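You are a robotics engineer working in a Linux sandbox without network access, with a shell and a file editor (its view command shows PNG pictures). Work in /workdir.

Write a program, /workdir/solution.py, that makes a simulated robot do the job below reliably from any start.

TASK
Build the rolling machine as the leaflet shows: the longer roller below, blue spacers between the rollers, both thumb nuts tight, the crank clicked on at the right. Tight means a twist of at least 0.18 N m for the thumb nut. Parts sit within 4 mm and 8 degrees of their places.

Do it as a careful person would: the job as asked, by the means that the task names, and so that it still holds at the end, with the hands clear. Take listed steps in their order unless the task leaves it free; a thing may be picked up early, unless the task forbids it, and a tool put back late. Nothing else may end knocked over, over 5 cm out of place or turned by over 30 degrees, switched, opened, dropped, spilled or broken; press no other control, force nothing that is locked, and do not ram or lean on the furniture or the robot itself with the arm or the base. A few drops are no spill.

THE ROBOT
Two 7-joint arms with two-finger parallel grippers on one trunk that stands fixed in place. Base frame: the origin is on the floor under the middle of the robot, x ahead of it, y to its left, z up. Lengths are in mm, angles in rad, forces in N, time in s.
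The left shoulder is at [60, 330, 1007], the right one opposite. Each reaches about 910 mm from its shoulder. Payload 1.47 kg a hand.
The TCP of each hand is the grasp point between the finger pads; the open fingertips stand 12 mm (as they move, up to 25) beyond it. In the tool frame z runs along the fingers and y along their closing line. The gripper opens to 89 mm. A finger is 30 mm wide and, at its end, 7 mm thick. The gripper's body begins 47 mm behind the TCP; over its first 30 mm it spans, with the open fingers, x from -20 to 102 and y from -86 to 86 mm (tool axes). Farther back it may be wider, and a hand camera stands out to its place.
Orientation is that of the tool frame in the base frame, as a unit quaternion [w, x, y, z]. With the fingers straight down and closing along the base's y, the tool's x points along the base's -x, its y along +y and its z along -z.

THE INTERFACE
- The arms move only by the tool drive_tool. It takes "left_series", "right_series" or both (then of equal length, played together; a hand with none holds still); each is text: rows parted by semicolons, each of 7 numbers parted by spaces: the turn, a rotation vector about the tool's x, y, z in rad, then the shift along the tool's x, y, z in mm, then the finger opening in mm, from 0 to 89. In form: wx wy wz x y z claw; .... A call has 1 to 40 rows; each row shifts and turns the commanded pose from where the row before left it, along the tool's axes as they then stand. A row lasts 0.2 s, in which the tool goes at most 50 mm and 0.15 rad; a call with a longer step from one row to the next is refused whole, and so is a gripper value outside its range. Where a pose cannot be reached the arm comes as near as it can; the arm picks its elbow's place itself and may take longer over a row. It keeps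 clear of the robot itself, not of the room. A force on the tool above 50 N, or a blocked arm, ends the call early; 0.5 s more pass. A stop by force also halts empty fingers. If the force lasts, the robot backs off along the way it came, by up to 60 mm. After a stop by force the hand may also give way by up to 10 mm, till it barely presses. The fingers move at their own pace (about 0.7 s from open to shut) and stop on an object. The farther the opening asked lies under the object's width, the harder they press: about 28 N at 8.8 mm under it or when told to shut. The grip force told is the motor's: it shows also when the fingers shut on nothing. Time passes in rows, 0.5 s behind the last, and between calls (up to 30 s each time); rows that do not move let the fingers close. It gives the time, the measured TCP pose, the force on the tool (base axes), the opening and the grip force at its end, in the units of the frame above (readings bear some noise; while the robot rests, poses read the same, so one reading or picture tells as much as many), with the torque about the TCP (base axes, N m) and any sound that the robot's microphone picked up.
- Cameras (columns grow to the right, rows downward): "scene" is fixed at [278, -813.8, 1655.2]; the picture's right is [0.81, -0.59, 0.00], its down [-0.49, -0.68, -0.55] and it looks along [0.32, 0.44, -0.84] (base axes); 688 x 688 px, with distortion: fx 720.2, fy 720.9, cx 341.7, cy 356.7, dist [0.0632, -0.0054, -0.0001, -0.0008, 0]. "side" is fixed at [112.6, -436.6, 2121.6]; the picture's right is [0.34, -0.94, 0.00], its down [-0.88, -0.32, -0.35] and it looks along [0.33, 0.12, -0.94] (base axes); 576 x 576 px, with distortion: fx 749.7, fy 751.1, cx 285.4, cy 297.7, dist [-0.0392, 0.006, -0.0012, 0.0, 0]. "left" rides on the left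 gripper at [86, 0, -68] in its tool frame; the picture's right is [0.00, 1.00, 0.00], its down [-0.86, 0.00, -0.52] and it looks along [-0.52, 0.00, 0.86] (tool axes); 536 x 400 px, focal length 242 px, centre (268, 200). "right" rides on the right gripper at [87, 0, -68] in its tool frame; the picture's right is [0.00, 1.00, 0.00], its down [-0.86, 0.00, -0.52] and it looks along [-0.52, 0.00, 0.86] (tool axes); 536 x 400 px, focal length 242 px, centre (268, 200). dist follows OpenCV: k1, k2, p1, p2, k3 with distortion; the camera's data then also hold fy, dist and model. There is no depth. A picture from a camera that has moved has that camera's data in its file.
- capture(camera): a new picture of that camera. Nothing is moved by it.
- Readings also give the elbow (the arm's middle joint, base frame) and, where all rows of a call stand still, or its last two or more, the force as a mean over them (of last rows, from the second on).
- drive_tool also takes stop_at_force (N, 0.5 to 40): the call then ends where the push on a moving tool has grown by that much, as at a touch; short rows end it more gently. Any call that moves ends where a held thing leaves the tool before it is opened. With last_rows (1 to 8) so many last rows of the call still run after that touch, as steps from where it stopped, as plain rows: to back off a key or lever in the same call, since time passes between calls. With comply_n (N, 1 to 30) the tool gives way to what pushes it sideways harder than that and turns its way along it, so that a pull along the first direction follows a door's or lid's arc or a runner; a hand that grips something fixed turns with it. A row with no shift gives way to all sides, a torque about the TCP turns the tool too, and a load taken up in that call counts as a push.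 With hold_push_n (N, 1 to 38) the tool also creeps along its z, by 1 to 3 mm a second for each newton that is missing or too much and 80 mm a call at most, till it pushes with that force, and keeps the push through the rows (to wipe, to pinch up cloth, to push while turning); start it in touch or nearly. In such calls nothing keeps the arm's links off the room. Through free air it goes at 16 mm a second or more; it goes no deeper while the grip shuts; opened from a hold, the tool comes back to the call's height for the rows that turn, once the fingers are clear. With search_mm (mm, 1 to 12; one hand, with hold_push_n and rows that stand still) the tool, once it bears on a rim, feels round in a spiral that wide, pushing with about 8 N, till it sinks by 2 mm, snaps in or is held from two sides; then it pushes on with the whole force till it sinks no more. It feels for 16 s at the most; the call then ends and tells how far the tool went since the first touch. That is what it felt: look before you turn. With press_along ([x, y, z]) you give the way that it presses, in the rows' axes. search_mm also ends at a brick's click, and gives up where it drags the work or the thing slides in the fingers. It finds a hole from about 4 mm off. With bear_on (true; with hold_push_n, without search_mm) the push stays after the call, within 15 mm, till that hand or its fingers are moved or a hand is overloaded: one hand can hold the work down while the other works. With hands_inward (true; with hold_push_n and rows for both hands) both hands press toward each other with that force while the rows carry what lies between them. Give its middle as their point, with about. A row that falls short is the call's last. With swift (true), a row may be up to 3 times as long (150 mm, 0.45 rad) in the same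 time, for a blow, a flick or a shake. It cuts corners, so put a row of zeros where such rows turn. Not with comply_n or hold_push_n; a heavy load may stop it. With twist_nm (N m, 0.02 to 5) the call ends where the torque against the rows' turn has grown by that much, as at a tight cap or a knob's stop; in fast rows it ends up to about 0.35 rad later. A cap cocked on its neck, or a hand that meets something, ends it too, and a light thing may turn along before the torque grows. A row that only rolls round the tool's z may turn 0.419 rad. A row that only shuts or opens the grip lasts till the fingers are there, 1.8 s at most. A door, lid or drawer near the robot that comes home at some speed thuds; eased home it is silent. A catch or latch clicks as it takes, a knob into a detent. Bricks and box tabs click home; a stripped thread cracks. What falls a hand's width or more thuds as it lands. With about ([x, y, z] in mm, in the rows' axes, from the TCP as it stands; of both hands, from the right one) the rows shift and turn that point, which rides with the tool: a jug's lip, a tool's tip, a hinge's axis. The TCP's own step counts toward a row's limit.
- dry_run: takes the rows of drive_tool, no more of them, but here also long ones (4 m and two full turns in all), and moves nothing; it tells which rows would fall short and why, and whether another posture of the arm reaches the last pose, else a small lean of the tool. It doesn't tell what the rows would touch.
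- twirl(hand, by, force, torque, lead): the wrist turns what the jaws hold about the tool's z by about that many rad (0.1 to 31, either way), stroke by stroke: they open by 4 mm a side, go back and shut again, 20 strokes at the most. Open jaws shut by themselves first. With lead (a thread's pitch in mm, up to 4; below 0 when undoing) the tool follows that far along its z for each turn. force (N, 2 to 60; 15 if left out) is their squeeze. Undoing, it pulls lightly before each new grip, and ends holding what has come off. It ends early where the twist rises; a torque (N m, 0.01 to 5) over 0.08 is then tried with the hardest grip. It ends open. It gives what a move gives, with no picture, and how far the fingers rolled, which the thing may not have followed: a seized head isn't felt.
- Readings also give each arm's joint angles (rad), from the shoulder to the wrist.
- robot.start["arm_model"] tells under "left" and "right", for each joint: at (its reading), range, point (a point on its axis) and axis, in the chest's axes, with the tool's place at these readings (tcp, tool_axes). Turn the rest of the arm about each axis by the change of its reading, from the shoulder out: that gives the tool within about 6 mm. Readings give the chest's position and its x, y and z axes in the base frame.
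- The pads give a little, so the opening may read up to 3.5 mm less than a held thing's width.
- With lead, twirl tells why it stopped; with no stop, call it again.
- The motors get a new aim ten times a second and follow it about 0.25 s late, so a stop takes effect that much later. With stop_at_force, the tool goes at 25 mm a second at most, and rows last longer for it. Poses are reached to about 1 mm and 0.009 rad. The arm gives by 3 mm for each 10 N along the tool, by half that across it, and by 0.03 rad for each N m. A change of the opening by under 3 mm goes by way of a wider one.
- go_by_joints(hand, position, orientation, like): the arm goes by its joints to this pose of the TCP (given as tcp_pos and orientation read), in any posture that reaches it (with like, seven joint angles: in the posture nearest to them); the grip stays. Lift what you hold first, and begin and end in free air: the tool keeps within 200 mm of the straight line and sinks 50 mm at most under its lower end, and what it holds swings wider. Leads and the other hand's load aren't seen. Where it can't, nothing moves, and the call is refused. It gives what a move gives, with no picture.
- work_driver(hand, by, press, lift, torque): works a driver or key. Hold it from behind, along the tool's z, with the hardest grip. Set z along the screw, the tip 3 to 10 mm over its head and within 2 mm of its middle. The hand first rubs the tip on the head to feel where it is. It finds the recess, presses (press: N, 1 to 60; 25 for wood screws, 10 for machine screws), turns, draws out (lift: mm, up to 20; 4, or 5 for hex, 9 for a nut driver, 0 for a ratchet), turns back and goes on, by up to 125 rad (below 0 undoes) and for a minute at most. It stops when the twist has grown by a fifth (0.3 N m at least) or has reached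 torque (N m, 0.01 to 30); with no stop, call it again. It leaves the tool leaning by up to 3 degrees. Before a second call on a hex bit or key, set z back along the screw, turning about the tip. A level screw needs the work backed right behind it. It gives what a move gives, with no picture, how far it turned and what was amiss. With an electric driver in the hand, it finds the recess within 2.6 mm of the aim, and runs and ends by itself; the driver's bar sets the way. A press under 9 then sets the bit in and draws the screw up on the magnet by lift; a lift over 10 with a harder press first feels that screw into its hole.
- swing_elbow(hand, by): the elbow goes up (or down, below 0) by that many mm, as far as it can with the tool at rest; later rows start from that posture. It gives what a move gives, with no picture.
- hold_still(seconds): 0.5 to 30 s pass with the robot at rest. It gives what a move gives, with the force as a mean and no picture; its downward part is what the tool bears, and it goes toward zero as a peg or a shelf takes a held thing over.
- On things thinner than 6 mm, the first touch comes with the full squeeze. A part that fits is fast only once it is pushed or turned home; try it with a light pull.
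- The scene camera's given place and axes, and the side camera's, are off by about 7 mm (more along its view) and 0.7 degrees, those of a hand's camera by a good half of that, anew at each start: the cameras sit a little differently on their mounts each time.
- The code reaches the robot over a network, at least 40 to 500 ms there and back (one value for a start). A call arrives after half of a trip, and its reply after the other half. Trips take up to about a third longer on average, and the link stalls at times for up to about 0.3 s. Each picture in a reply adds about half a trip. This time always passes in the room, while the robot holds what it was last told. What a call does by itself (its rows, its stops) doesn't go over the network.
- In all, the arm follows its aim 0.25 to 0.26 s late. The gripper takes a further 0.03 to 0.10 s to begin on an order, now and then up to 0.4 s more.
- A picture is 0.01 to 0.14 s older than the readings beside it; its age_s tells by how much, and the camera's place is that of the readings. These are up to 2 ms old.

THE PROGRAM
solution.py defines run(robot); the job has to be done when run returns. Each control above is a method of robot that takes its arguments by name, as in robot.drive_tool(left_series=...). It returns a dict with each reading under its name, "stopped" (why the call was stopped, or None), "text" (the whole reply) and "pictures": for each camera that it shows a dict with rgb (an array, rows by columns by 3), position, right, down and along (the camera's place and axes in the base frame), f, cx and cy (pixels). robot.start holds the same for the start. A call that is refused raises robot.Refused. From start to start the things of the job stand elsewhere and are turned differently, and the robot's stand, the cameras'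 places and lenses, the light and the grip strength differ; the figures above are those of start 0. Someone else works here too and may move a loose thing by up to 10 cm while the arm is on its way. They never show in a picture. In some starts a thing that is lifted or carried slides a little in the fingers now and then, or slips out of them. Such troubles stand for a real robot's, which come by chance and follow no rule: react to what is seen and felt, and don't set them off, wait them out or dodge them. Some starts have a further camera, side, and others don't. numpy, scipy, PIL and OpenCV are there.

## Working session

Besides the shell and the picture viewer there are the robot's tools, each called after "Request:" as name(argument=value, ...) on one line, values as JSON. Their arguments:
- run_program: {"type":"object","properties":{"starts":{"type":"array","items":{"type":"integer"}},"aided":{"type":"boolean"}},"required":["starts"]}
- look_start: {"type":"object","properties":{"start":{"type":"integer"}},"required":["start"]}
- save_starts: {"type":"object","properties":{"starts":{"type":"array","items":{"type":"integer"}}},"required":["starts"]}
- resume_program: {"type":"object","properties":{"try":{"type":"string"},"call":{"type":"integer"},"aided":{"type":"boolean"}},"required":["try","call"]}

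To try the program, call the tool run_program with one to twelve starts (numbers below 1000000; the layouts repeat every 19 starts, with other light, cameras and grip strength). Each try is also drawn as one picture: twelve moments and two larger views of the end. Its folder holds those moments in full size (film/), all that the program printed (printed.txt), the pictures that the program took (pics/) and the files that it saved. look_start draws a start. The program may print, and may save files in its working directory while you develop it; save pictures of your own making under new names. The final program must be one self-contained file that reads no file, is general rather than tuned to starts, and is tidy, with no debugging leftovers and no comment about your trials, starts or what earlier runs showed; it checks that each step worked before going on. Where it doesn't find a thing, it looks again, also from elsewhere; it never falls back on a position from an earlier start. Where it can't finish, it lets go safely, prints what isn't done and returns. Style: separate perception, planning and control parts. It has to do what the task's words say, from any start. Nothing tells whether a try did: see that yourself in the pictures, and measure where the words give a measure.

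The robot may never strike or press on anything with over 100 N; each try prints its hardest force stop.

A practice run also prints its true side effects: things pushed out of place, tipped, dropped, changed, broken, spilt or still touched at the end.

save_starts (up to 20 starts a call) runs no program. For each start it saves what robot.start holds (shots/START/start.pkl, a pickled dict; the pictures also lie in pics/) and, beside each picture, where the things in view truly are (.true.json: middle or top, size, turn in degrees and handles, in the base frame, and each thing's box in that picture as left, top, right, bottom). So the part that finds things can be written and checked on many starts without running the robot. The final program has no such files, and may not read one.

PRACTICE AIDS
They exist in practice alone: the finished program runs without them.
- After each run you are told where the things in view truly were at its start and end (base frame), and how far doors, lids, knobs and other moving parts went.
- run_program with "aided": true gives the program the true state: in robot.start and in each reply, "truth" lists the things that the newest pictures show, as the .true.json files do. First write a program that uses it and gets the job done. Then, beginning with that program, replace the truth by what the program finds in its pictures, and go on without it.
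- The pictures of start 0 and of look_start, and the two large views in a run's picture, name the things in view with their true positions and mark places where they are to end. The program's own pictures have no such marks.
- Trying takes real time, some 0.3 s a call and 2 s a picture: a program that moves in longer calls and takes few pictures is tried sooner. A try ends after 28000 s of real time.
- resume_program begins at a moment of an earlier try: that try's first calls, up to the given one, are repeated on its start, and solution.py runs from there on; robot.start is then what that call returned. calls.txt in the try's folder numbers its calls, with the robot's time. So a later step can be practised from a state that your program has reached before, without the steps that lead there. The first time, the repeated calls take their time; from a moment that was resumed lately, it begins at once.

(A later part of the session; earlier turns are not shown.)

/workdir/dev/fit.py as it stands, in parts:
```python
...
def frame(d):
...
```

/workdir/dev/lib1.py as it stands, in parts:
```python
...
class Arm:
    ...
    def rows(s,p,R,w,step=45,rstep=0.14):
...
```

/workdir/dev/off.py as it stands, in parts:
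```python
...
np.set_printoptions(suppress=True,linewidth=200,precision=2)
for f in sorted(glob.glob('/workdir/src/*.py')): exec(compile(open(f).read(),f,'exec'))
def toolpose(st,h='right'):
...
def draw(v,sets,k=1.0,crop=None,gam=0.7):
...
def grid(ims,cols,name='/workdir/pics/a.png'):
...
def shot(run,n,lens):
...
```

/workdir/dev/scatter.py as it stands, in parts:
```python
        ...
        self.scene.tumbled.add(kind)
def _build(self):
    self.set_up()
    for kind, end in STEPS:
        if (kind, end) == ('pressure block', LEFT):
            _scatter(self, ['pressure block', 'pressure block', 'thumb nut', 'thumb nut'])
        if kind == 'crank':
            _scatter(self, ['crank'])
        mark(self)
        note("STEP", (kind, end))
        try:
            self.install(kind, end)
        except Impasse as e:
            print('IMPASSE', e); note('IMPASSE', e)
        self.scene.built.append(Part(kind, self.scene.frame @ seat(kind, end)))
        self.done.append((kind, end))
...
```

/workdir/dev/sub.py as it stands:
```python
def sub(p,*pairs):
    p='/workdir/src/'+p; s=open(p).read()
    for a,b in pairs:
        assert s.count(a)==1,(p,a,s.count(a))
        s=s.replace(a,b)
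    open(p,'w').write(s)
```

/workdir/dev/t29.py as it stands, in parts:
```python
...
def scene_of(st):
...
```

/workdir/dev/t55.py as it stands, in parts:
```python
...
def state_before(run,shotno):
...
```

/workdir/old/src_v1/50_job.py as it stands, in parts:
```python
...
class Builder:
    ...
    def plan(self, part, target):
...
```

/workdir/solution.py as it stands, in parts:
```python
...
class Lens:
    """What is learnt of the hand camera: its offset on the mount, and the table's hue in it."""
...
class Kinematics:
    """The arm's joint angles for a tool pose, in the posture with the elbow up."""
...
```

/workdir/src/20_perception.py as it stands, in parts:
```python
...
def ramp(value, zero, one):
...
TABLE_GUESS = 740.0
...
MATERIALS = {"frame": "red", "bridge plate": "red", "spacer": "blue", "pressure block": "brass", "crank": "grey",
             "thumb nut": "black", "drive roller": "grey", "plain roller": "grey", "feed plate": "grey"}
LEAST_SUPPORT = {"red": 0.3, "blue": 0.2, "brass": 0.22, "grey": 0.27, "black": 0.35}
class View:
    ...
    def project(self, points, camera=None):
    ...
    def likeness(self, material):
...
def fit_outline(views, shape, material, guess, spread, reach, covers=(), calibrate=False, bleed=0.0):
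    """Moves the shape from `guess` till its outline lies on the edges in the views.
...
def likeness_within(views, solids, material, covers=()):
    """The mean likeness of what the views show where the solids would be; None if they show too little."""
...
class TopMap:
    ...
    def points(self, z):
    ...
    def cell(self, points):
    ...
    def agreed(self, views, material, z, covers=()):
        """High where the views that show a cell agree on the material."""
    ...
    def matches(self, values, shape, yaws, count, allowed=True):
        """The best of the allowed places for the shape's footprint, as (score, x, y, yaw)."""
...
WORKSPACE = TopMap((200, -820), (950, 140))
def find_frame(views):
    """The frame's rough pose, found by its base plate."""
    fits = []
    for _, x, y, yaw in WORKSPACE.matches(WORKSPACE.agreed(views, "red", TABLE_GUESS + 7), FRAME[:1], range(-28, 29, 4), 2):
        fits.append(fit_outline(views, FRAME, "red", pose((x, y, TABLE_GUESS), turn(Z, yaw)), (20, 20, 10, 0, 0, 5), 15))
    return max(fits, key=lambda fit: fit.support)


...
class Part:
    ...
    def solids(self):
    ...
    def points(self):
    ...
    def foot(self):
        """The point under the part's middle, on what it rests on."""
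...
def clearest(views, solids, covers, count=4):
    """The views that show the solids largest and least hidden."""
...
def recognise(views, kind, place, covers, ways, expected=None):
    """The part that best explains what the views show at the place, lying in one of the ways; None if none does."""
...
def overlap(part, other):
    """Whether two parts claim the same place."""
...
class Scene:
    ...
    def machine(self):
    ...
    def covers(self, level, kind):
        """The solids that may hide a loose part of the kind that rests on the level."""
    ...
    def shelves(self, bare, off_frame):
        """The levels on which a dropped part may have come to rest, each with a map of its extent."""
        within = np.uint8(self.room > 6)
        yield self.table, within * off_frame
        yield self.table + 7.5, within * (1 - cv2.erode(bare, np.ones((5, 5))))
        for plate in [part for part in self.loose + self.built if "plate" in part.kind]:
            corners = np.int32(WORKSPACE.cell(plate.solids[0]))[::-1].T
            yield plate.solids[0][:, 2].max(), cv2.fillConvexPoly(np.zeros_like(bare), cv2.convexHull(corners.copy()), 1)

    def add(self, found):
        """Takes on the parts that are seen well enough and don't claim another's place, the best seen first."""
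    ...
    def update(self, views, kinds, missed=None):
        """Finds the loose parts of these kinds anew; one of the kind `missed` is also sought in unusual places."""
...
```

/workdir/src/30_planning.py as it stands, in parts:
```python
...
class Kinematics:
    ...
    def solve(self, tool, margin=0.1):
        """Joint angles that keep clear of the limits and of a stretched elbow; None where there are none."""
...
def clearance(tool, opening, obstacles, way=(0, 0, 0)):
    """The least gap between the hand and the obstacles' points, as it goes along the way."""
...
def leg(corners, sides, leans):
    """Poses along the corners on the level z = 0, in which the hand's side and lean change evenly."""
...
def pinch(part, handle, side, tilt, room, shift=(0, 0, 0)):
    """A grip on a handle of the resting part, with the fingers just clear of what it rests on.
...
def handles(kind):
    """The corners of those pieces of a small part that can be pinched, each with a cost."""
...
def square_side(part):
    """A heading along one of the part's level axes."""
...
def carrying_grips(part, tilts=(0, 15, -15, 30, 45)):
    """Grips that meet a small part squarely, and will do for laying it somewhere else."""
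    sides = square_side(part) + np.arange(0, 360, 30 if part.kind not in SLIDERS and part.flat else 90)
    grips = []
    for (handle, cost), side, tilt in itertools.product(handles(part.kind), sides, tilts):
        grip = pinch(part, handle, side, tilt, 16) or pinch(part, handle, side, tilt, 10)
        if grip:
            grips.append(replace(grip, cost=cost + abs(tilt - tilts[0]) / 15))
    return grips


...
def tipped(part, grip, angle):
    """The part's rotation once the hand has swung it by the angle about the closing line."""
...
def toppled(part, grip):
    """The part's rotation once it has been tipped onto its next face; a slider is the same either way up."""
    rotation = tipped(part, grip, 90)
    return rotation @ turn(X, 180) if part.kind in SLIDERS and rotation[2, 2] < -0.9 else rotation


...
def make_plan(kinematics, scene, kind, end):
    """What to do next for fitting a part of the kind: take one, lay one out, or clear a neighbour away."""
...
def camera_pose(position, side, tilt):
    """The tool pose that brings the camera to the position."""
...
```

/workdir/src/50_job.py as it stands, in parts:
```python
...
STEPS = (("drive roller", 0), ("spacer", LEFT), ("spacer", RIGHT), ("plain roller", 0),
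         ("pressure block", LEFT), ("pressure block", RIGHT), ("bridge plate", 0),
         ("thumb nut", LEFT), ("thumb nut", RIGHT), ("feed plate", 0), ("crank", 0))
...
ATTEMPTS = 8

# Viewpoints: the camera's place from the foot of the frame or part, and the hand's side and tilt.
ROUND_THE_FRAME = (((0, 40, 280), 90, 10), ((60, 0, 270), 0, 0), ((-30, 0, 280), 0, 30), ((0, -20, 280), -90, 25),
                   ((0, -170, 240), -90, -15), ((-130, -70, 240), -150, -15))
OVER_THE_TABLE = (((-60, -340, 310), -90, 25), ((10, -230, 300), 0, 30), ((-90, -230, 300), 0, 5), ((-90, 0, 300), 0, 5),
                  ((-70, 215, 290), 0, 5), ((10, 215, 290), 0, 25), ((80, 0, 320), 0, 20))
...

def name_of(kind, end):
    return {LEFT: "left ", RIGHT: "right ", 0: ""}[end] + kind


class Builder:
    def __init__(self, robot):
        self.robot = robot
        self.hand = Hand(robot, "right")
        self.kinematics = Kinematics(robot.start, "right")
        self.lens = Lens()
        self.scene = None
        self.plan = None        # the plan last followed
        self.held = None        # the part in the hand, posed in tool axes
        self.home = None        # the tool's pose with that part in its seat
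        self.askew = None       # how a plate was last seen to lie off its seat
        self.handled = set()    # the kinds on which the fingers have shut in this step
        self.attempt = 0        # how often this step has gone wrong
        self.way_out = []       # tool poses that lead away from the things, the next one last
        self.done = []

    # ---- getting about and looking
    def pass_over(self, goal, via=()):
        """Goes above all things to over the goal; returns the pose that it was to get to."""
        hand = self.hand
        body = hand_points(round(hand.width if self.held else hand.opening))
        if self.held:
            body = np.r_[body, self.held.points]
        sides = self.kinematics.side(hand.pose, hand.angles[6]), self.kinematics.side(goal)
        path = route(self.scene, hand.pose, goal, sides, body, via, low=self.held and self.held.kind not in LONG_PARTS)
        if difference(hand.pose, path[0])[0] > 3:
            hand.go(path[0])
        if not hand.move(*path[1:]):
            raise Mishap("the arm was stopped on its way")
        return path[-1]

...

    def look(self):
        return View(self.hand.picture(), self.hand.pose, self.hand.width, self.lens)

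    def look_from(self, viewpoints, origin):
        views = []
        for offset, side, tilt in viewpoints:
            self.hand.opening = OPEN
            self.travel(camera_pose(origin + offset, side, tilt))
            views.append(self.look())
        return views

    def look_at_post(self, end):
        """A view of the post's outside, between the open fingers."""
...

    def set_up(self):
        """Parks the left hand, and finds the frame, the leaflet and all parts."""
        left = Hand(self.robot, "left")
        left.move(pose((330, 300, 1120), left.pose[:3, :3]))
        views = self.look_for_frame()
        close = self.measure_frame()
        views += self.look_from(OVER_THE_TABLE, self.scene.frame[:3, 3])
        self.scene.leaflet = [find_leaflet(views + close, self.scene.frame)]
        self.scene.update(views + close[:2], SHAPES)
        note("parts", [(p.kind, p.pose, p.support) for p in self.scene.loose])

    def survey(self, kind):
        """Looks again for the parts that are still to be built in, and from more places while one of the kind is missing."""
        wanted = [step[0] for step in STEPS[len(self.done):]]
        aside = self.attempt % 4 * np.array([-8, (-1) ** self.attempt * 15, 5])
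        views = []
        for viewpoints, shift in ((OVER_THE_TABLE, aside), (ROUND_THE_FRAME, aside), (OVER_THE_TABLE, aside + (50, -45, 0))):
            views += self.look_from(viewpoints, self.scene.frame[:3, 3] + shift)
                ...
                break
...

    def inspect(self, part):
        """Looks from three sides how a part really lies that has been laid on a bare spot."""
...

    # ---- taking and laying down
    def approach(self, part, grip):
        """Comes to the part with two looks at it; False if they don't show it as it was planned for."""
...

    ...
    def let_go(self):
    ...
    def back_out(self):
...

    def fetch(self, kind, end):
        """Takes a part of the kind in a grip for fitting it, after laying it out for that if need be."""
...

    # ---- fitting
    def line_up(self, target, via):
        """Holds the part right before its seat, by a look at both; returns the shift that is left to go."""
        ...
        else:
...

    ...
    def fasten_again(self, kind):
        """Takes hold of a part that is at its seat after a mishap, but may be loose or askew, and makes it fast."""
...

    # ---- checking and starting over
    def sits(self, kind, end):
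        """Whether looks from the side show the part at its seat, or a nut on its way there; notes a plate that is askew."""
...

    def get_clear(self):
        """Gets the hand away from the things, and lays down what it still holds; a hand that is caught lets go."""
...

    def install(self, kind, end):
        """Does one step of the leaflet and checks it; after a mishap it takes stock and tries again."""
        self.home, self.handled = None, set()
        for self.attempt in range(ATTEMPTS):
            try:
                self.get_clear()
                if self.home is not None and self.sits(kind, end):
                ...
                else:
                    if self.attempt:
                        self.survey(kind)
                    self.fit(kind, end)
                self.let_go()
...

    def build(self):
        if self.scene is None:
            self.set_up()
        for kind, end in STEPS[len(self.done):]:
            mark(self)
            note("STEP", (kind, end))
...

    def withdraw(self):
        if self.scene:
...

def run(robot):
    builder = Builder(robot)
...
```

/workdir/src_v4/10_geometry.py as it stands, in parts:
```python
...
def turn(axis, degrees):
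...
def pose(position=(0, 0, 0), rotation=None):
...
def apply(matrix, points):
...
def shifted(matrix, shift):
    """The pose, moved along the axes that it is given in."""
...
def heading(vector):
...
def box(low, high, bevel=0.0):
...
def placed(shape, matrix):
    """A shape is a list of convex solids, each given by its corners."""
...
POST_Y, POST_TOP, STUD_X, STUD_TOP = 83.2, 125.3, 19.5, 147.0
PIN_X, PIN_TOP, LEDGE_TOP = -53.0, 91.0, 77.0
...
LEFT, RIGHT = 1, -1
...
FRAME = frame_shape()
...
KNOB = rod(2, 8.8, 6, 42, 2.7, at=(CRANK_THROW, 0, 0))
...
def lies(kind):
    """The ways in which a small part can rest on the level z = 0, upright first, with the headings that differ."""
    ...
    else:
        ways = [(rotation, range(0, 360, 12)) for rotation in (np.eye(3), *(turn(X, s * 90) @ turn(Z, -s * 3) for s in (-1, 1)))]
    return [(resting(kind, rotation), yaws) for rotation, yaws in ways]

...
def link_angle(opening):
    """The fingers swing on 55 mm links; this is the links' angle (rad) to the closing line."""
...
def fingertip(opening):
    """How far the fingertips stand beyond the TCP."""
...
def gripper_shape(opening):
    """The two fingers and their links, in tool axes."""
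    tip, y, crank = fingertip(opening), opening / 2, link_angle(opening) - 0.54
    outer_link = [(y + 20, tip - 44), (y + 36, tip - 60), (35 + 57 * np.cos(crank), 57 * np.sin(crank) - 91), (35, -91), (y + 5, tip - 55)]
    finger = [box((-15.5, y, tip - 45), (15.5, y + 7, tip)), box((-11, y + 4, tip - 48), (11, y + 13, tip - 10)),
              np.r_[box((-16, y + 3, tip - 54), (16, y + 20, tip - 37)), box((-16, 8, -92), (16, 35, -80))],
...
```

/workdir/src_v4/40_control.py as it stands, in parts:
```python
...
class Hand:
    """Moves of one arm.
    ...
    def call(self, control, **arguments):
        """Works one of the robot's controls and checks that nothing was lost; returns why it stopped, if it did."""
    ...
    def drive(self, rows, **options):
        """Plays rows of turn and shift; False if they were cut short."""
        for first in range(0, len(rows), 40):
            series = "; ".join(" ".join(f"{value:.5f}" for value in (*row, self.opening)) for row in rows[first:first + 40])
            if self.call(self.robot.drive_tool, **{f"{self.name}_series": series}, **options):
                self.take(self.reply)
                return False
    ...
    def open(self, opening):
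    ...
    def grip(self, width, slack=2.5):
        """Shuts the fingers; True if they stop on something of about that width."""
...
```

View /workdir/pics/a.png

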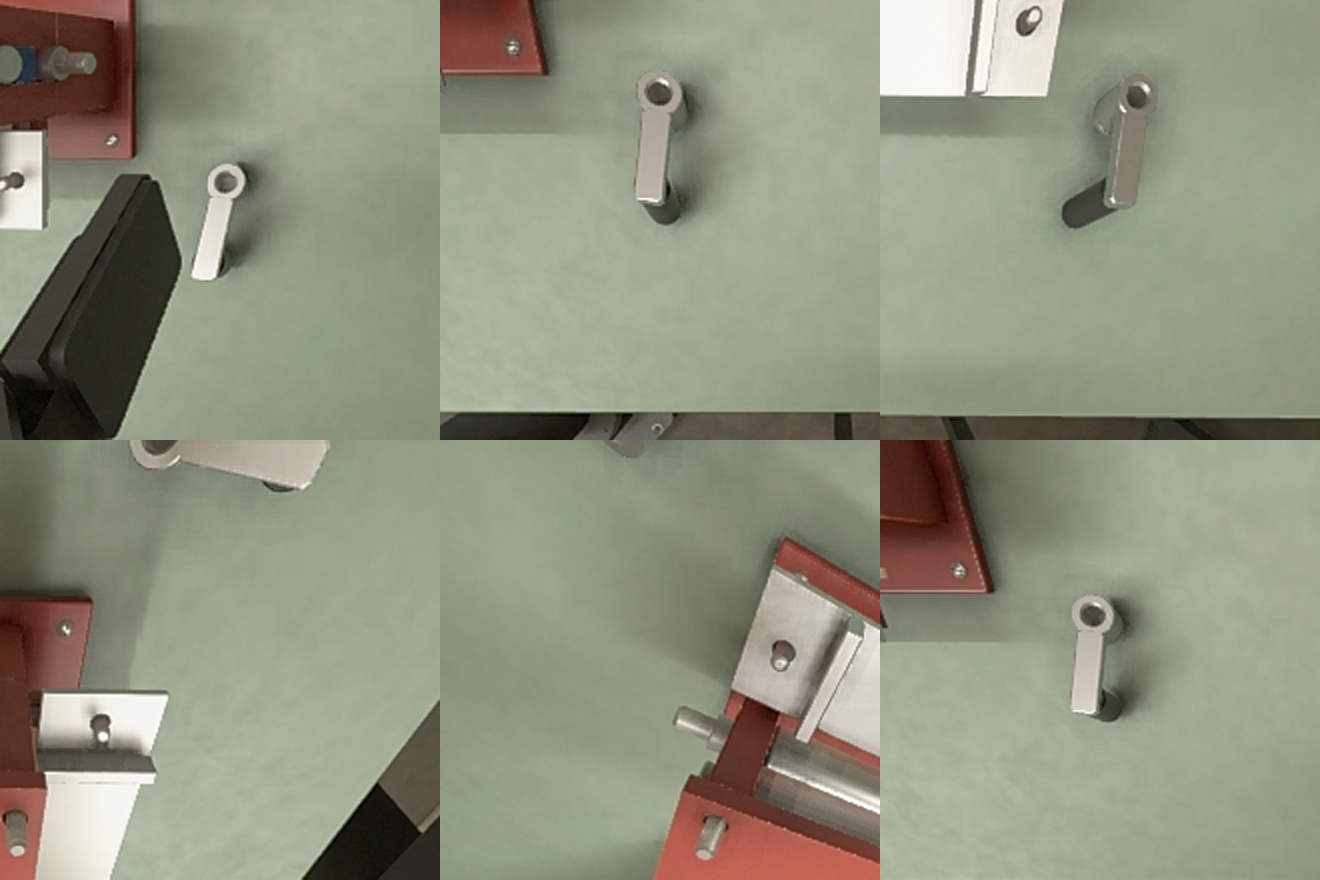

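```bash
cd /workdir && python3 - <<'E'
import sys; sys.path.insert(0,'dev')
from sub import sub
sub('10_geometry.py',
('''        ways = [(rotation, range(0, 360, 12)) for rotation in (np.eye(3), *(turn(X, s * 90) @ turn(Z, -s * 3) for s in (-1, 1)))]
''','''        on_a_side = [turn(X, s * 90) @ turn(Z, -s * 3) for s in (-1, 1)]
        ways = [(rotation, range(0, 360, 12)) for rotation in (np.eye(3), *on_a_side, turn(Y, 154.5))]
'''))
sub('30_planning.py',
('''    rotation = tipped(part, grip, 90)
''','''    if part.kind == "crank" and part.pose[2, 2] < -0.5:     # set on its end, it falls on its side
        return turn(Z, heading(part.pose[:3, 0])) @ turn(X, 90)
    rotation = tipped(part, grip, 90)
'''))
E
cat > dev/t60.py <<'E'
from t56 import *
p=Part('crank',lies('crank')[3][0]); print([ (s[:,2].min().round(1)) for s in p.solids])
run='022_start10'; st=state_before(run,197); sc=scene_of(st); sc.tumbled.add('crank'); V=[shot(run,n,st['lens']) for n in range(197,204)]
sc.update(V,{'crank'},'crank')
for p in sc.loose: print(p.kind,p.foot,p.pose[:3,2],p.support)
pl=make_plan(st['kinematics'],sc,'crank',0)
if pl:
    print(pl.grip.width,pl.grip.opening,pl.grip.cost,(pl.part.pose@pl.grip.tool)[:3],pl.target[:3],pl.rest.pose[:3],(pl.target@pl.grip.tool)[:3],sep='\n')
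    grid([draw(v,[(pl.part.solids,[]),(placed(gripper_shape(pl.grip.opening),pl.part.pose@pl.grip.tool),[])],2.5,(v.project(pl.part.foot),80)) for v in V[1:4]],3)
E
cd dev && OMP_NUM_THREADS=1 python3 t60.py
```

```text
[np.float64(38.9), np.float64(32.5), np.float64(0.0)]
```

```bash
cd /workdir && sed -i 's/turn(Y, 154.5)/turn(Y, -154)/' src/10_geometry.py && cd dev && OMP_NUM_THREADS=1 python3 t60.py; cat > t61.py <<'E'
from t56 import *
run='022_start10'; st=state_before(run,197); sc=scene_of(st); sc.tumbled.add('crank'); V=[shot(run,n,st['lens']) for n in range(197,204)]
cov=sc.covers(sc.table,'crank')
for dz in (6,15,25):
    val=WORKSPACE.agreed(V,'grey',sc.table+dz,cov); val=cv2.blur(val,(7,7))-0.7*cv2.blur(val,(31,31)); c=WORKSPACE.cell(np.array([463,-506.]))
    print(dz,val[c[0]-20:c[0]+20,c[1]-20:c[1]+20].max())
place=np.array([480,-508,sc.table])
ch=clearest(V,[box(place-(15,15,0),place+15)],cov); print([V.index(v) for v in ch])
for w in lies('crank'):
    p=recognise(ch,'crank',place,cov,[w]); print(p and (p.foot,p.pose[:3,2],p.support))
grid([draw(v,[(p.solids,[])],2.5,(v.project(place),70)) for v in ch]+[cv2.resize(np.uint8(255*v.likeness('grey'))[max(0,int(v.project(place)[1])-70):int(v.project(place)[1])+70,max(0,int(v.project(place)[0])-70):int(v.project(place)[0])+70],(350,350)) for v in ch],4)
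E
OMP_NUM_THREADS=1 python3 t61.py
```

```text
[np.float64(0.6), np.float64(16.0), np.float64(0.0)]
crank [ 462.96 -509.32  739.94] [-0.43  0.09 -0.9 ] 0.32975017751514674
22.000000000000057
38.00000000000006
0.6666666666666666
[[  -0.69    0.2    -0.69  492.34]
 [   0.14    0.98    0.14 -514.43]
 [   0.71    0.     -0.71  772.05]]
[[   0.64   -0.2    -0.74  533.17]
 [  -0.13   -0.98    0.15 -600.9 ]
 [  -0.75    0.     -0.66  805.56]]
[[   0.98    0.     -0.2   521.94]
 [  -0.2     0.     -0.98 -576.17]
 [   0.      1.      0.    750.93]]
[[   0.85   -0.2    -0.49  542.95]
 [  -0.17   -0.98    0.1  -602.9 ]
 [  -0.5     0.     -0.87  810.71]]
6 0.8080538
15 0.8097738
25 0.8421779
[3, 2, 1, 0]
(array([ 467.33, -511.25,  739.94]), array([0., 0., 1.]), np.float64(0.12383654398528524))
(array([ 463.68, -503.07,  739.89]), array([-0.58, -0.81,  0.  ]), np.float64(0.10473012526145141))
(array([ 462.  , -506.33,  739.89]), array([ 0.21, -0.98,  0.  ]), np.float64(0.10650572981100397))
(array([ 462.95, -509.29,  739.94]), array([-0.43,  0.09, -0.9 ]), np.float64(0.29980930494845326))
```

View /workdir/pics/a.png

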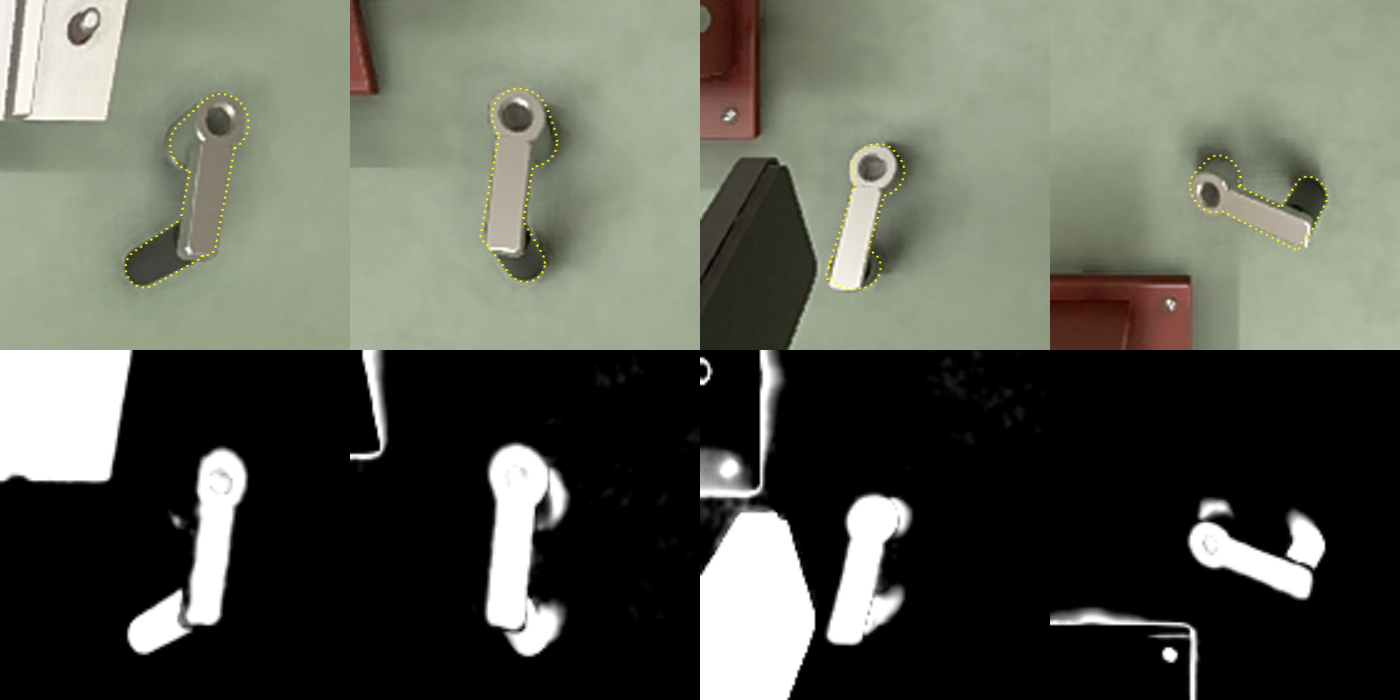

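```bash
cd /workdir && cp -r src src_v5 && python3 - <<'E'
s=open('src/50_job.py').read()
head,rest=s.split("class Builder:\n",1)
def cut(a,b):
    i=rest.index(a); j=rest.index(b) if b else len(rest); return rest[i:j]
about=cut("    def pass_over(","    def look(self)")
looking=cut("    def look(self)","    # ---- taking and laying down")
taking=cut("    def approach(","    # ---- fitting")
fitting=cut("    def line_up(","    # ---- checking and starting over")
checking=cut("    def sits(","def run(robot)")
run=cut("def run(robot)",None)
viewpoints=head[head.index("# Viewpoints"):head.index("def name_of")]
head=head.replace(viewpoints,"\n")
set_up=looking[looking.index("    def set_up("):looking.index("    def survey(")]
survey=looking[looking.index("    def survey("):looking.index("    def inspect(")]
inspect=looking[looking.index("    def inspect("):]
looking=looking[:looking.index("    def set_up(")]
survey=survey.replace('''    def survey(self, kind):
        """Looks again for the parts that are still to be built in, and from more places while one of the kind is missing."""
        wanted = [step[0] for step in STEPS[len(self.done):]]
        aside = self.attempt % 4 * np.array([-8, (-1) ** self.attempt * 15, 5])
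''','''    def survey(self, kind, wanted, attempt):
        """Looks again for the wanted parts, and from more places while one of the kind is missing."""
        aside = attempt % 4 * np.array([-8, (-1) ** attempt * 15, 5])
''')
handler='''

'''+viewpoints+'''class Handler:
    """Takes the right hand about the scene: to look at things, to take them and to lay them down."""

    def __init__(self, robot):
        self.robot = robot
        self.hand = Hand(robot, "right")
        self.kinematics = Kinematics(robot.start, "right")
        self.lens = Lens()
        self.scene = None
        self.plan = None        # the plan last followed
        self.held = None        # the part in the hand, posed in tool axes
        self.handled = set()    # the kinds on which the fingers have shut lately
        self.way_out = []       # tool poses that lead away from the things, the next one last

    # ---- getting about
'''+about+"    # ---- looking\n"+looking+set_up+survey+inspect+"    # ---- taking and laying down\n"
fetch=taking[taking.index("    def fetch("):]; taking=taking[:taking.index("    def fetch(")]
get_clear=checking[checking.index("    def get_clear("):checking.index("    def install(")]; checking=checking.replace(get_clear,"")
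withdraw=checking[checking.index("    def withdraw("):]; checking=checking.replace(withdraw,"")
handler+=taking+get_clear+withdraw
c=open('src/40_control.py').read().rstrip('\n')+'\n'
open('src/40_control.py','w').write(c+handler.rstrip('\n')+'\n\n\n')
job=head+'''class Builder(Handler):
    """Does the leaflet's steps in their order."""

    def __init__(self, robot):
        super().__init__(robot)
        self.home = None        # the tool's pose with this step's part in its seat
        self.askew = None       # how a plate was last seen to lie off its seat
        self.attempt = 0        # how often this step has gone wrong
        self.done = []

    # ---- fitting
'''+fetch+fitting+"    # ---- checking and starting over\n"+checking+"\n"+run
job=job.replace('''        for self.attempt in range(ATTEMPTS):
            try:
''','''        for attempt in range(ATTEMPTS):
            self.attempt = attempt
            try:
''').replace('''                    if self.attempt:
                        self.survey(kind)
''','''                    if attempt:
                        self.survey(kind, [step[0] for step in STEPS[len(self.done):]], attempt)
''').replace('''        if self.scene is None:
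            self.set_up()
        for kind, end in STEPS[len(self.done):]:
''','''        self.set_up()
        for kind, end in STEPS:
''')
open('src/50_job.py','w').write(job)
E
cat > dev/final.py <<'E'
import glob,re,ast
t=''.join(open(f).read() for f in sorted(glob.glob('/workdir/src/*.py')))
t=''.join(l for l in t.splitlines(True) if not re.match(r'\s+(note|show|mark)\(',l))
t=re.sub(r'\n{4,}','\n\n\n',t).rstrip('\n')+'\n'
tree=ast.parse(t); open('/workdir/solution.py','w').write(t)
names=[n.id for n in ast.walk(tree) if isinstance(n,ast.Name) and isinstance(n.ctx,ast.Load)]+[n.attr for n in ast.walk(tree) if isinstance(n,ast.Attribute) and isinstance(n.ctx,ast.Load)]
for n in ast.walk(tree):
    if isinstance(n,ast.FunctionDef):
        loads={m.id for m in ast.walk(n) if isinstance(m,ast.Name) and isinstance(m.ctx,ast.Load)}
        for m in ast.walk(n):
            if isinstance(m,ast.Name) and isinstance(m.ctx,ast.Store) and m.id not in loads and m.id!='_': print('unused local',n.name,m.id)
        for a in n.args.args:
            if a.arg not in loads and a.arg!='self': print('unused arg',n.name,a.arg)
    if isinstance(n,(ast.FunctionDef,ast.ClassDef)) and n.name not in names and n.name not in('run','__init__'): print('unused def',n.name)
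for n in tree.body:
    if isinstance(n,ast.Assign):
        for m in ast.walk(n.targets[0]):
            if isinstance(m,ast.Name) and m.id not in names: print('unused global',m.id)
print(len(t.splitlines()),'lines; longest',max(map(len,t.splitlines())),'; over 120:',sum(len(l)>120 for l in t.splitlines()), '; note' ,len(re.findall(r'\b(note|show|mark)\(',t)))
E
python3 dev/final.py; python3 -c "import pyflakes" ; python3 -c "import pycodestyle"; awk 'length>120{print NR": "$0}' solution.py
```

```text
1876 lines; longest 139 ; over 120: 26 ; note 0
125:     "feed plate": [box((-23, -95, 0), (23, 95, 4), 0.3)] + [box((-23, s * 63.5, 0), (23, s * 69.5, 16), 0.5) for s in (-1, 1)],
209:     outer_link = [(y + 20, tip - 44), (y + 36, tip - 60), (35 + 57 * np.cos(crank), 57 * np.sin(crank) - 91), (35, -91), (y + 5, tip - 55)]
515:     for _, x, y, yaw in WORKSPACE.matches(WORKSPACE.agreed(views, "red", TABLE_GUESS + 7), FRAME[:1], range(-28, 29, 4), 2):
516:         fits.append(fit_outline(views, FRAME, "red", pose((x, y, TABLE_GUESS), turn(Z, yaw)), (20, 20, 10, 0, 0, 5), 15))
533:     corners = [(offset + slope * y + back, y, frame[2, 3] + up) for y in (low, high) for back, up in ((0, 0), (155, 275), (300, 0))]
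673:             part.support *= 0.4 + 0.6 * ramp(likeness_within(views, placed([KNOB], part.pose), "black", covers) or 0, 0.2, 0.7)
683:     _, labels, sizes, _ = cv2.connectedComponentsWithStats(cv2.morphologyEx(np.uint8(seen), cv2.MORPH_OPEN, np.ones((5, 5))))
701:             part = recognise(clearest(views, part.solids, covers, 6), kind, np.r_[part.foot[:2], level], covers, ways, part)
802:             yield plate.solids[0][:, 2].max(), cv2.fillConvexPoly(np.zeros_like(bare), cv2.convexHull(corners.copy()), 1)
807:             if part.support > LEAST_SUPPORT[MATERIALS[part.kind]] and not any(overlap(part, other) for other in self.loose):
910:             change = drift + jacobian.T @ np.linalg.solve(jacobian @ jacobian.T + 0.003 * np.eye(6), error - jacobian @ drift)
930:     return min(((faces[:, :3] @ points.T + faces[:, 3:]).max(axis=0).min() for faces in hulls if len(points)), default=25.0)
973:     heights = np.array([(relief[WORKSPACE.cell(points)] - points[:, 2]).max() for points in (apply(tool, body) for tool in path)])
993:         return np.array([(-12, 0, STUD_TOP + 8 - level), (-12, 0, PIN_TOP + 8 - level), (0, 0, PIN_TOP + 8 - level), (0, 0, 0)])
1086:     for (handle, cost), askew, tilt, shift in itertools.product(handles(part.kind), np.arange(0, 360, 22.5), (0, 20, -20, 40, 58), shifts):
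1089:             grips.append(replace(grip, cost=cost + (askew % 90 > 0) + abs(tilt) / 40 + np.linalg.norm(shift) / 6, slanted=tilt > 0))
1158:         for start, opening, leg in ((tool, grip.width, 0 * Z), (tool, grip.opening, way), (shifted(tool, way), grip.opening, 120 * Z)):
1201:             if all(kinematics.solve(tool) is not None and clearance(tool, plan.grip.release, obstacles) > 0 for tool in tools):
1319:             series = "; ".join(" ".join(f"{value:.5f}" for value in (*row, self.opening)) for row in rows[first:first + 40])
1368:         self.drive([np.zeros(6)] * 3, hold_push_n=force, search_mm=radius, press_along=(direction @ start[:3, :3]).tolist())
1409: OVER_THE_TABLE = (((-60, -340, 310), -90, 25), ((10, -230, 300), 0, 30), ((-90, -230, 300), 0, 5), ((-90, 0, 300), 0, 5),
1444:         """Swings the arm, high over the table, into its usual posture, with the hand turned as for the goal if it can be."""
1491:         first, *others = (camera_pose((x, y, 1120), 0, 30) for x, y in ((540, -440), (560, -120), (460, -280), (660, -280)))
1531:         for viewpoints, shift in ((OVER_THE_TABLE, aside), (ROUND_THE_FRAME, aside), (OVER_THE_TABLE, aside + (50, -45, 0))):
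1701:         fit = fit_outline([view], FRAME, "red", scene.frame, (1.5, 1.5, 0.5, 0, 0, 0.1), 3, load + scene.machine[len(FRAME):])
1823:         """Whether looks from the side show the part at its seat, or a nut on its way there; notes a plate that is askew."""Traceback (most recent call last):
  File "<string>", line 1, in <module>
    import pyflakes
ModuleNotFoundError: No module named 'pyflakes'
Traceback (most recent call last):
  File "<string>", line 1, in <module>
    import pycodestyle
ModuleNotFoundError: No module named 'pycodestyle'
```

```bash
cd /workdir && python3 - <<'E'
import sys; sys.path.insert(0,'dev')
from sub import sub
sub('10_geometry.py',
('''    "feed plate": [box((-23, -95, 0), (23, 95, 4), 0.3)] + [box((-23, s * 63.5, 0), (23, s * 69.5, 16), 0.5) for s in (-1, 1)],
''','''    "feed plate": [box((-23, -95, 0), (23, 95, 4), 0.3),
                   *(box((-23, s * 63.5, 0), (23, s * 69.5, 16), 0.5) for s in (-1, 1))],
'''),
('''    tip, y, crank = fingertip(opening), opening / 2, link_angle(opening) - 0.54
    outer_link = [(y + 20, tip - 44), (y + 36, tip - 60), (35 + 57 * np.cos(crank), 57 * np.sin(crank) - 91), (35, -91), (y + 5, tip - 55)]
''','''    tip, y, lever = fingertip(opening), opening / 2, link_angle(opening) - 0.54
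    knuckle = (35 + 57 * np.cos(lever), 57 * np.sin(lever) - 91)
    outer_link = [(y + 20, tip - 44), (y + 36, tip - 60), knuckle, (35, -91), (y + 5, tip - 55)]
'''))
sub('20_perception.py',
('''    fits = []
    for _, x, y, yaw in WORKSPACE.matches(WORKSPACE.agreed(views, "red", TABLE_GUESS + 7), FRAME[:1], range(-28, 29, 4), 2):
        fits.append(fit_outline(views, FRAME, "red", pose((x, y, TABLE_GUESS), turn(Z, yaw)), (20, 20, 10, 0, 0, 5), 15))
''','''    places = WORKSPACE.matches(WORKSPACE.agreed(views, "red", TABLE_GUESS + 7), FRAME[:1], range(-28, 29, 4), 2)
    fits = [fit_outline(views, FRAME, "red", pose((x, y, TABLE_GUESS), turn(Z, yaw)), (20, 20, 10, 0, 0, 5), 15)
            for _, x, y, yaw in places]
'''),
('''    corners = [(offset + slope * y + back, y, frame[2, 3] + up) for y in (low, high) for back, up in ((0, 0), (155, 275), (300, 0))]
    return np.array(corners)
''','''    return np.array([(offset + slope * y + back, y, frame[2, 3] + up)
                     for y in (low, high) for back, up in ((0, 0), (155, 275), (300, 0))])
'''),
('''            part.support *= 0.4 + 0.6 * ramp(likeness_within(views, placed([KNOB], part.pose), "black", covers) or 0, 0.2, 0.7)
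''','''            knob = likeness_within(views, placed([KNOB], part.pose), "black", covers) or 0
            part.support *= 0.4 + 0.6 * ramp(knob, 0.2, 0.7)
'''),
('''    _, labels, sizes, _ = cv2.connectedComponentsWithStats(cv2.morphologyEx(np.uint8(seen), cv2.MORPH_OPEN, np.ones((5, 5))))
''','''    seen = cv2.morphologyEx(np.uint8(seen), cv2.MORPH_OPEN, np.ones((5, 5)))
    _, labels, sizes, _ = cv2.connectedComponentsWithStats(seen)
'''),
('''            part = recognise(clearest(views, part.solids, covers, 6), kind, np.r_[part.foot[:2], level], covers, ways, part)
''','''            place = np.r_[part.foot[:2], level]
            part = recognise(clearest(views, part.solids, covers, 6), kind, place, covers, ways, part)
'''),
('''            corners = np.int32(WORKSPACE.cell(plate.solids[0]))[::-1].T
            yield plate.solids[0][:, 2].max(), cv2.fillConvexPoly(np.zeros_like(bare), cv2.convexHull(corners.copy()), 1)
''','''            corners = np.int32(WORKSPACE.cell(plate.solids[0]))[::-1].T.copy()
            yield plate.solids[0][:, 2].max(), cv2.fillConvexPoly(np.zeros_like(bare), cv2.convexHull(corners), 1)
'''),
('''            if part.support > LEAST_SUPPORT[MATERIALS[part.kind]] and not any(overlap(part, other) for other in self.loose):
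''','''            credible = part.support > LEAST_SUPPORT[MATERIALS[part.kind]]
            if credible and not any(overlap(part, other) for other in self.loose):
'''))
sub('30_planning.py',
('''            change = drift + jacobian.T @ np.linalg.solve(jacobian @ jacobian.T + 0.003 * np.eye(6), error - jacobian @ drift)
''','''            damped = jacobian @ jacobian.T + 0.003 * np.eye(6)
            change = drift + jacobian.T @ np.linalg.solve(damped, error - jacobian @ drift)
'''),
('''    return min(((faces[:, :3] @ points.T + faces[:, 3:]).max(axis=0).min() for faces in hulls if len(points)), default=25.0)
''','''    if len(points) == 0:
        return 25.0
    return min((faces[:, :3] @ points.T + faces[:, 3:]).max(axis=0).min() for faces in hulls)
'''),
('''    heights = np.array([(relief[WORKSPACE.cell(points)] - points[:, 2]).max() for points in (apply(tool, body) for tool in path)])
''','''    bodies = (apply(tool, body) for tool in path)
    heights = np.array([(relief[WORKSPACE.cell(points)] - points[:, 2]).max() for points in bodies])
'''),
('''        return np.array([(-12, 0, STUD_TOP + 8 - level), (-12, 0, PIN_TOP + 8 - level), (0, 0, PIN_TOP + 8 - level), (0, 0, 0)])
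''','''        over_pins = PIN_TOP + 8 - level
        return np.array([(-12, 0, STUD_TOP + 8 - level), (-12, 0, over_pins), (0, 0, over_pins), (0, 0, 0)])
'''),
('''    grips = []
    for (handle, cost), askew, tilt, shift in itertools.product(handles(part.kind), np.arange(0, 360, 22.5), (0, 20, -20, 40, 58), shifts):
        grip = pinch(part, handle, square_side(part) + askew, tilt, 10, shift)
        if grip:
            grips.append(replace(grip, cost=cost + (askew % 90 > 0) + abs(tilt) / 40 + np.linalg.norm(shift) / 6, slanted=tilt > 0))
''','''    ways = itertools.product(handles(part.kind), np.arange(0, 360, 22.5), (0, 20, -20, 40, 58), shifts)
    grips = []
    for (handle, cost), askew, tilt, shift in ways:
        grip = pinch(part, handle, square_side(part) + askew, tilt, 10, shift)
        if grip:
            extra = (askew % 90 > 0) + abs(tilt) / 40 + np.linalg.norm(shift) / 6
            grips.append(replace(grip, cost=cost + extra, slanted=tilt > 0))
'''),
('''        for start, opening, leg in ((tool, grip.width, 0 * Z), (tool, grip.opening, way), (shifted(tool, way), grip.opening, 120 * Z)):
            gap = min(gap, clearance(start, opening, obstacles, leg) + (0 if leg.any() else 1))
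''','''        moves = ((tool, grip.width, 0 * Z), (tool, grip.opening, way), (shifted(tool, way), grip.opening, 120 * Z))
        for start, opening, shift in moves:
            gap = min(gap, clearance(start, opening, obstacles, shift) + (0 if shift.any() else 1))
'''),
('''            if all(kinematics.solve(tool) is not None and clearance(tool, plan.grip.release, obstacles) > 0 for tool in tools):
''','''            if all(kinematics.solve(tool) is not None and clearance(tool, plan.grip.release, obstacles) > 0
                   for tool in tools):
'''))
sub('40_control.py',
('''        for first in range(0, len(rows), 40):
            series = "; ".join(" ".join(f"{value:.5f}" for value in (*row, self.opening)) for row in rows[first:first + 40])
            if self.call(self.robot.drive_tool, **{f"{self.name}_series": series}, **options):
''','''        texts = [" ".join(f"{value:.5f}" for value in (*row, self.opening)) for row in rows]
        for first in range(0, len(texts), 40):
            series = {f"{self.name}_series": "; ".join(texts[first:first + 40])}
            if self.call(self.robot.drive_tool, **series, **options):
'''),
('''        self.drive([np.zeros(6)] * 3, hold_push_n=force, search_mm=radius, press_along=(direction @ start[:3, :3]).tolist())
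''','''        along = (direction @ start[:3, :3]).tolist()
        self.drive([np.zeros(6)] * 3, hold_push_n=force, search_mm=radius, press_along=along)
'''),
('''OVER_THE_TABLE = (((-60, -340, 310), -90, 25), ((10, -230, 300), 0, 30), ((-90, -230, 300), 0, 5), ((-90, 0, 300), 0, 5),
                  ((-70, 215, 290), 0, 5), ((10, 215, 290), 0, 25), ((80, 0, 320), 0, 20))
''','''OVER_THE_TABLE = (((-60, -340, 310), -90, 25), ((10, -230, 300), 0, 30), ((-90, -230, 300), 0, 5),
                  ((-90, 0, 300), 0, 5), ((-70, 215, 290), 0, 5), ((10, 215, 290), 0, 25), ((80, 0, 320), 0, 20))
'''),
('''"""Swings the arm, high over the table, into its usual posture, with the hand turned as for the goal if it can be."""''',
 '''"""Brings the arm, high over the table, into its usual posture; the hand turns as for the goal if it can."""'''),
('''        first, *others = (camera_pose((x, y, 1120), 0, 30) for x, y in ((540, -440), (560, -120), (460, -280), (660, -280)))
''','''        first, *others = (camera_pose(place, 0, 30) for place in OVER_THE_WORKSPACE)
'''),
('''# Viewpoints: the camera's''','''OVER_THE_WORKSPACE = ((540, -440, 1120), (560, -120, 1120), (460, -280, 1120), (660, -280, 1120))
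# Viewpoints: the camera's'''),
('''        views = []
        for viewpoints, shift in ((OVER_THE_TABLE, aside), (ROUND_THE_FRAME, aside), (OVER_THE_TABLE, aside + (50, -45, 0))):
            views += self.look_from(viewpoints, self.scene.frame[:3, 3] + shift)
''','''        views = []
        for viewpoints, shift in ((OVER_THE_TABLE, 0), (ROUND_THE_FRAME, 0), (OVER_THE_TABLE, (50, -45, 0))):
            views += self.look_from(viewpoints, self.scene.frame[:3, 3] + aside + shift)
'''))
sub('50_job.py',
('''        fit = fit_outline([view], FRAME, "red", scene.frame, (1.5, 1.5, 0.5, 0, 0, 0.1), 3, load + scene.machine[len(FRAME):])
''','''        covers = load + scene.machine[len(FRAME):]
        fit = fit_outline([view], FRAME, "red", scene.frame, (1.5, 1.5, 0.5, 0, 0, 0.1), 3, covers)
'''),
('''"""Whether looks from the side show the part at its seat, or a nut on its way there; notes a plate that is askew."""''',
 '''"""Whether looks from the side show the part at its seat, or a nut on its way there; notes a plate's skew."""'''))
E
python3 dev/final.py; sed -i 's/^def _build(self):/def _build(self):/' dev/scatter.py
cat > dev/recheck.py <<'E'

# ---- development only: tries both nuts again at the end ----
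_install, _homes = Builder.install, {}
def _inst(self, kind, end):
    _install(self, kind, end); _homes[kind, end] = (self.home, self.plan)
Builder.install = _inst
_b0 = Builder.build
def _nuts(self):
    self.look_at_post(RIGHT)
    return sorted((t['centre'], t['yaw']) for t in self.robot.capture(camera='scene')['truth'] + self.robot.capture(camera='right')['truth'] if t['name'] == 'thumb nut')
def _b1(self):
    global NUT_TORQUE
    _b0(self)
    print('before', _nuts(self))
    NUT_TORQUE = 0.2
    for end in (LEFT, RIGHT):
        self.home, self.plan = _homes['thumb nut', end]
        self.fasten_again('thumb nut'); print(self.hand.reply['stopped'], self.hand.reply['text'][-300:].replace('\n', ' | '))
        self.let_go(); self.back_out()
    print('after', _nuts(self))
Builder.build = _b1
E
sh dev/mk.sh dev/recheck.py
```

```text
1895 lines; longest 120 ; over 120: 0 ; note 0
2003 solution.py
```

Request:
run_program(starts=[26,29], aided=true)

```text
start 26: the program ran to its end; ended at 1092 s after 369 calls; force stops 0; side effects: none; picture: runs/023_start26/film.png
truly, at the start (base frame, mm): drive roller middle [427.0, 15.0, 762.0], turned 164.0 degrees; plain roller middle [497.0, 5.0, 762.0], turned 164.0 degrees; bridge plate middle [573.0, -16.0, 764.0], turned -106.0 degrees; feed plate middle [664.0, -41.0, 768.0], turned -106.0 degrees; gap spacer middle [458.0, -388.0, 747.0], turned -127.0 degrees; pressure block middle [671.0, -409.0, 749.0], turned 71.0 degrees; gap spacer middle [354.0, -467.0, 747.0], turned 26.0 degrees; pressure block middle [538.0, -469.0, 749.0], turned 120.0 degrees; crank middle [600.0, -540.0, 761.0], turned -114.0 degrees; thumb nut middle [339.0, -554.0, 747.0], turned -69.0 degrees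; thumb nut middle [514.0, -418.0, 747.0], turned -114.0 degrees; parts rack middle [556.0, -11.0, 750.0], turned -106.0 degrees; chimney middle [505.0, 198.0, 771.0], turned -90.0 degrees
truly, at the end (base frame, mm): drive roller middle [560.0, -258.0, 810.0], turned -180.0 degrees; plain roller middle [559.0, -250.0, 840.0], turned 0.0 degrees; bridge plate middle [560.0, -251.0, 871.0], turned -90.0 degrees; feed plate middle [507.0, -249.0, 826.0], turned -90.0 degrees; gap spacer middle [560.0, -333.0, 825.0], turned -90.0 degrees; pressure block middle [560.0, -333.0, 856.0], turned 90.0 degrees; gap spacer middle [560.0, -167.0, 825.0], turned 90.0 degrees; pressure block middle [560.0, -167.0, 856.0], turned 90.0 degrees; crank middle [560.0, -367.0, 789.0], turned 180.0 degrees; thumb nut middle [579.0, -167.0, 882.0], turned -48.0 degrees; thumb nut middle [541.0, -333.0, 882.0], turned -68.0 degrees; roof spot middle [360.0, 325.0, 746.0], turned -90.0 degrees; roof spot middle [360.0, 265.0, 746.0], turned -90.0 degrees; roof spot middle [420.0, 325.0, 746.0], turned -90.0 degrees; roof spot middle [420.0, 265.0, 746.0], turned -90.0 degrees; roof spot middle [360.0, 205.0, 746.0], turned -90.0 degrees
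before [([541.0, -333.0, 882.0], -68.0), ([541.0, -333.0, 882.0], -68.0), ([579.0, -167.0, 882.0], -48.0), ([579.0, -167.0, 882.0], -48.0)]
the twist at the wrist rose to the torque asked for right_joint angles: [0.098, 0.314, 0.232, 1.84, -0.089, 0.993, -0.115] | right_elbow: [196.7, -303.9, 1271.3] | chest position: [0.1, 0.1, 1007.0] | chest axes: [[1.0, 0.0, 0.0], [0.0, 1.0, 0.0], [0.0, 0.0, 1.0]] | fingers rolled: 0.035 | strokes: 2 | stopped: the twist at the wrist rose to the torque asked for
the twist at the wrist rose to the torque asked for  | right_joint angles: [-0.07, 0.11, 0.066, 2.105, -0.012, 0.923, 0.058] | right_elbow: [144.4, -331.6, 1294.2] | chest position: [0.1, 0.1, 1007.0] | chest axes: [[1.0, 0.0, 0.0], [0.0, 1.0, 0.0], [0.0, 0.0, 1.0]] | fingers rolled: 0.017 | strokes: 2 | stopped: the twist at the wrist rose to the torque asked for
after [([541.0, -333.0, 882.0], -68.0), ([541.0, -333.0, 882.0], -68.0), ([579.0, -167.0, 882.0], -48.0), ([579.0, -167.0, 882.0], -48.0)]
The machine is built.

start 29: the program ran to its end; ended at 988 s after 350 calls; force stops 0; side effects: none; picture: runs/023_start29/film.png
truly, at the start (base frame, mm): drive roller middle [363.0, -144.0, 762.0], turned -172.0 degrees; plain roller middle [431.0, -124.0, 762.0], turned -172.0 degrees; bridge plate middle [509.0, -113.0, 764.0], turned -82.0 degrees; feed plate middle [603.0, -100.0, 768.0], turned -82.0 degrees; gap spacer middle [383.0, -487.0, 747.0], turned -63.0 degrees; pressure block middle [351.0, -300.0, 749.0], turned -158.0 degrees; gap spacer middle [465.0, -652.0, 747.0], turned -112.0 degrees; pressure block middle [422.0, -287.0, 749.0], turned -71.0 degrees; crank middle [734.0, -583.0, 761.0], turned -16.0 degrees;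 thumb nut middle [469.0, -597.0, 747.0], turned -87.0 degrees; thumb nut middle [479.0, -529.0, 747.0], turned -94.0 degrees; chimney middle [505.0, 98.0, 771.0], turned -90.0 degrees; parts rack middle [492.0, -116.0, 750.0], turned -82.0 degrees; window panel middle [515.0, 129.0, 767.0], turned -90.0 degrees; picket fence middle [585.0, 116.0, 772.0], turned -90.0 degrees; roof spot middle [420.0, 105.0, 746.0], turned -90.0 degrees
truly, at the end (base frame, mm): drive roller middle [560.0, -358.0, 810.0], turned 180.0 degrees; plain roller middle [560.0, -350.0, 840.0], turned 180.0 degrees; bridge plate middle [560.0, -350.0, 871.0], turned 90.0 degrees; feed plate middle [507.0, -349.0, 826.0], turned -90.0 degrees; gap spacer middle [560.0, -433.0, 825.0], turned -90.0 degrees; pressure block middle [560.0, -267.0, 857.0], turned -90.0 degrees; gap spacer middle [560.0, -267.0, 825.0], turned -90.0 degrees; pressure block middle [560.0, -433.0, 856.0], turned 90.0 degrees; crank middle [559.0, -467.0, 789.0], turned 180.0 degrees; thumb nut middle [579.0, -267.0, 882.0], turned -120.0 degrees; thumb nut middle [541.0, -433.0, 882.0], turned -104.0 degrees; roof spot middle [360.0, 225.0, 746.0], turned -90.0 degrees; roof spot middle [420.0, 225.0, 746.0], turned -90.0 degrees; door panel middle [515.0, 229.0, 776.0], turned -90.0 degrees; roof spot middle [360.0, 165.0, 746.0], turned -90.0 degrees; roof spot middle [420.0, 165.0, 746.0], turned -90.0 degrees
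before [([541.0, -433.0, 882.0], -101.0), ([541.0, -433.0, 882.0], -101.0), ([579.0, -267.0, 882.0], -118.0), ([579.0, -267.0, 882.0], -118.0)]
the twist at the wrist rose to the torque asked for right_joint angles: [0.236, 0.237, -0.12, 1.946, 0.026, 0.955, 0.372] | right_elbow: [180.0, -309.0, 1277.6] | chest position: [0.1, -0.1, 1007.0] | chest axes: [[1.0, 0.0, 0.0], [0.0, 1.0, 0.0], [0.0, 0.0, 1.0]] | fingers rolled: 0.192 | strokes: 2 | stopped: the twist at the wrist rose to the torque asked for
the twist at the wrist rose to the torque asked for 0 | right_joint angles: [0.009, 0.141, -0.229, 2.07, 0.04, 0.927, -0.225] | right_elbow: [152.5, -340.5, 1294.2] | chest position: [0.1, -0.1, 1007.0] | chest axes: [[1.0, 0.0, 0.0], [0.0, 1.0, 0.0], [0.0, 0.0, 1.0]] | fingers rolled: 0.0 | strokes: 2 | stopped: the twist at the wrist rose to the torque asked for
after [([541.0, -433.0, 882.0], -104.0), ([541.0, -433.0, 882.0], -104.0), ([579.0, -267.0, 882.0], -120.0), ([579.0, -267.0, 882.0], -120.0)]
The machine is built.
```

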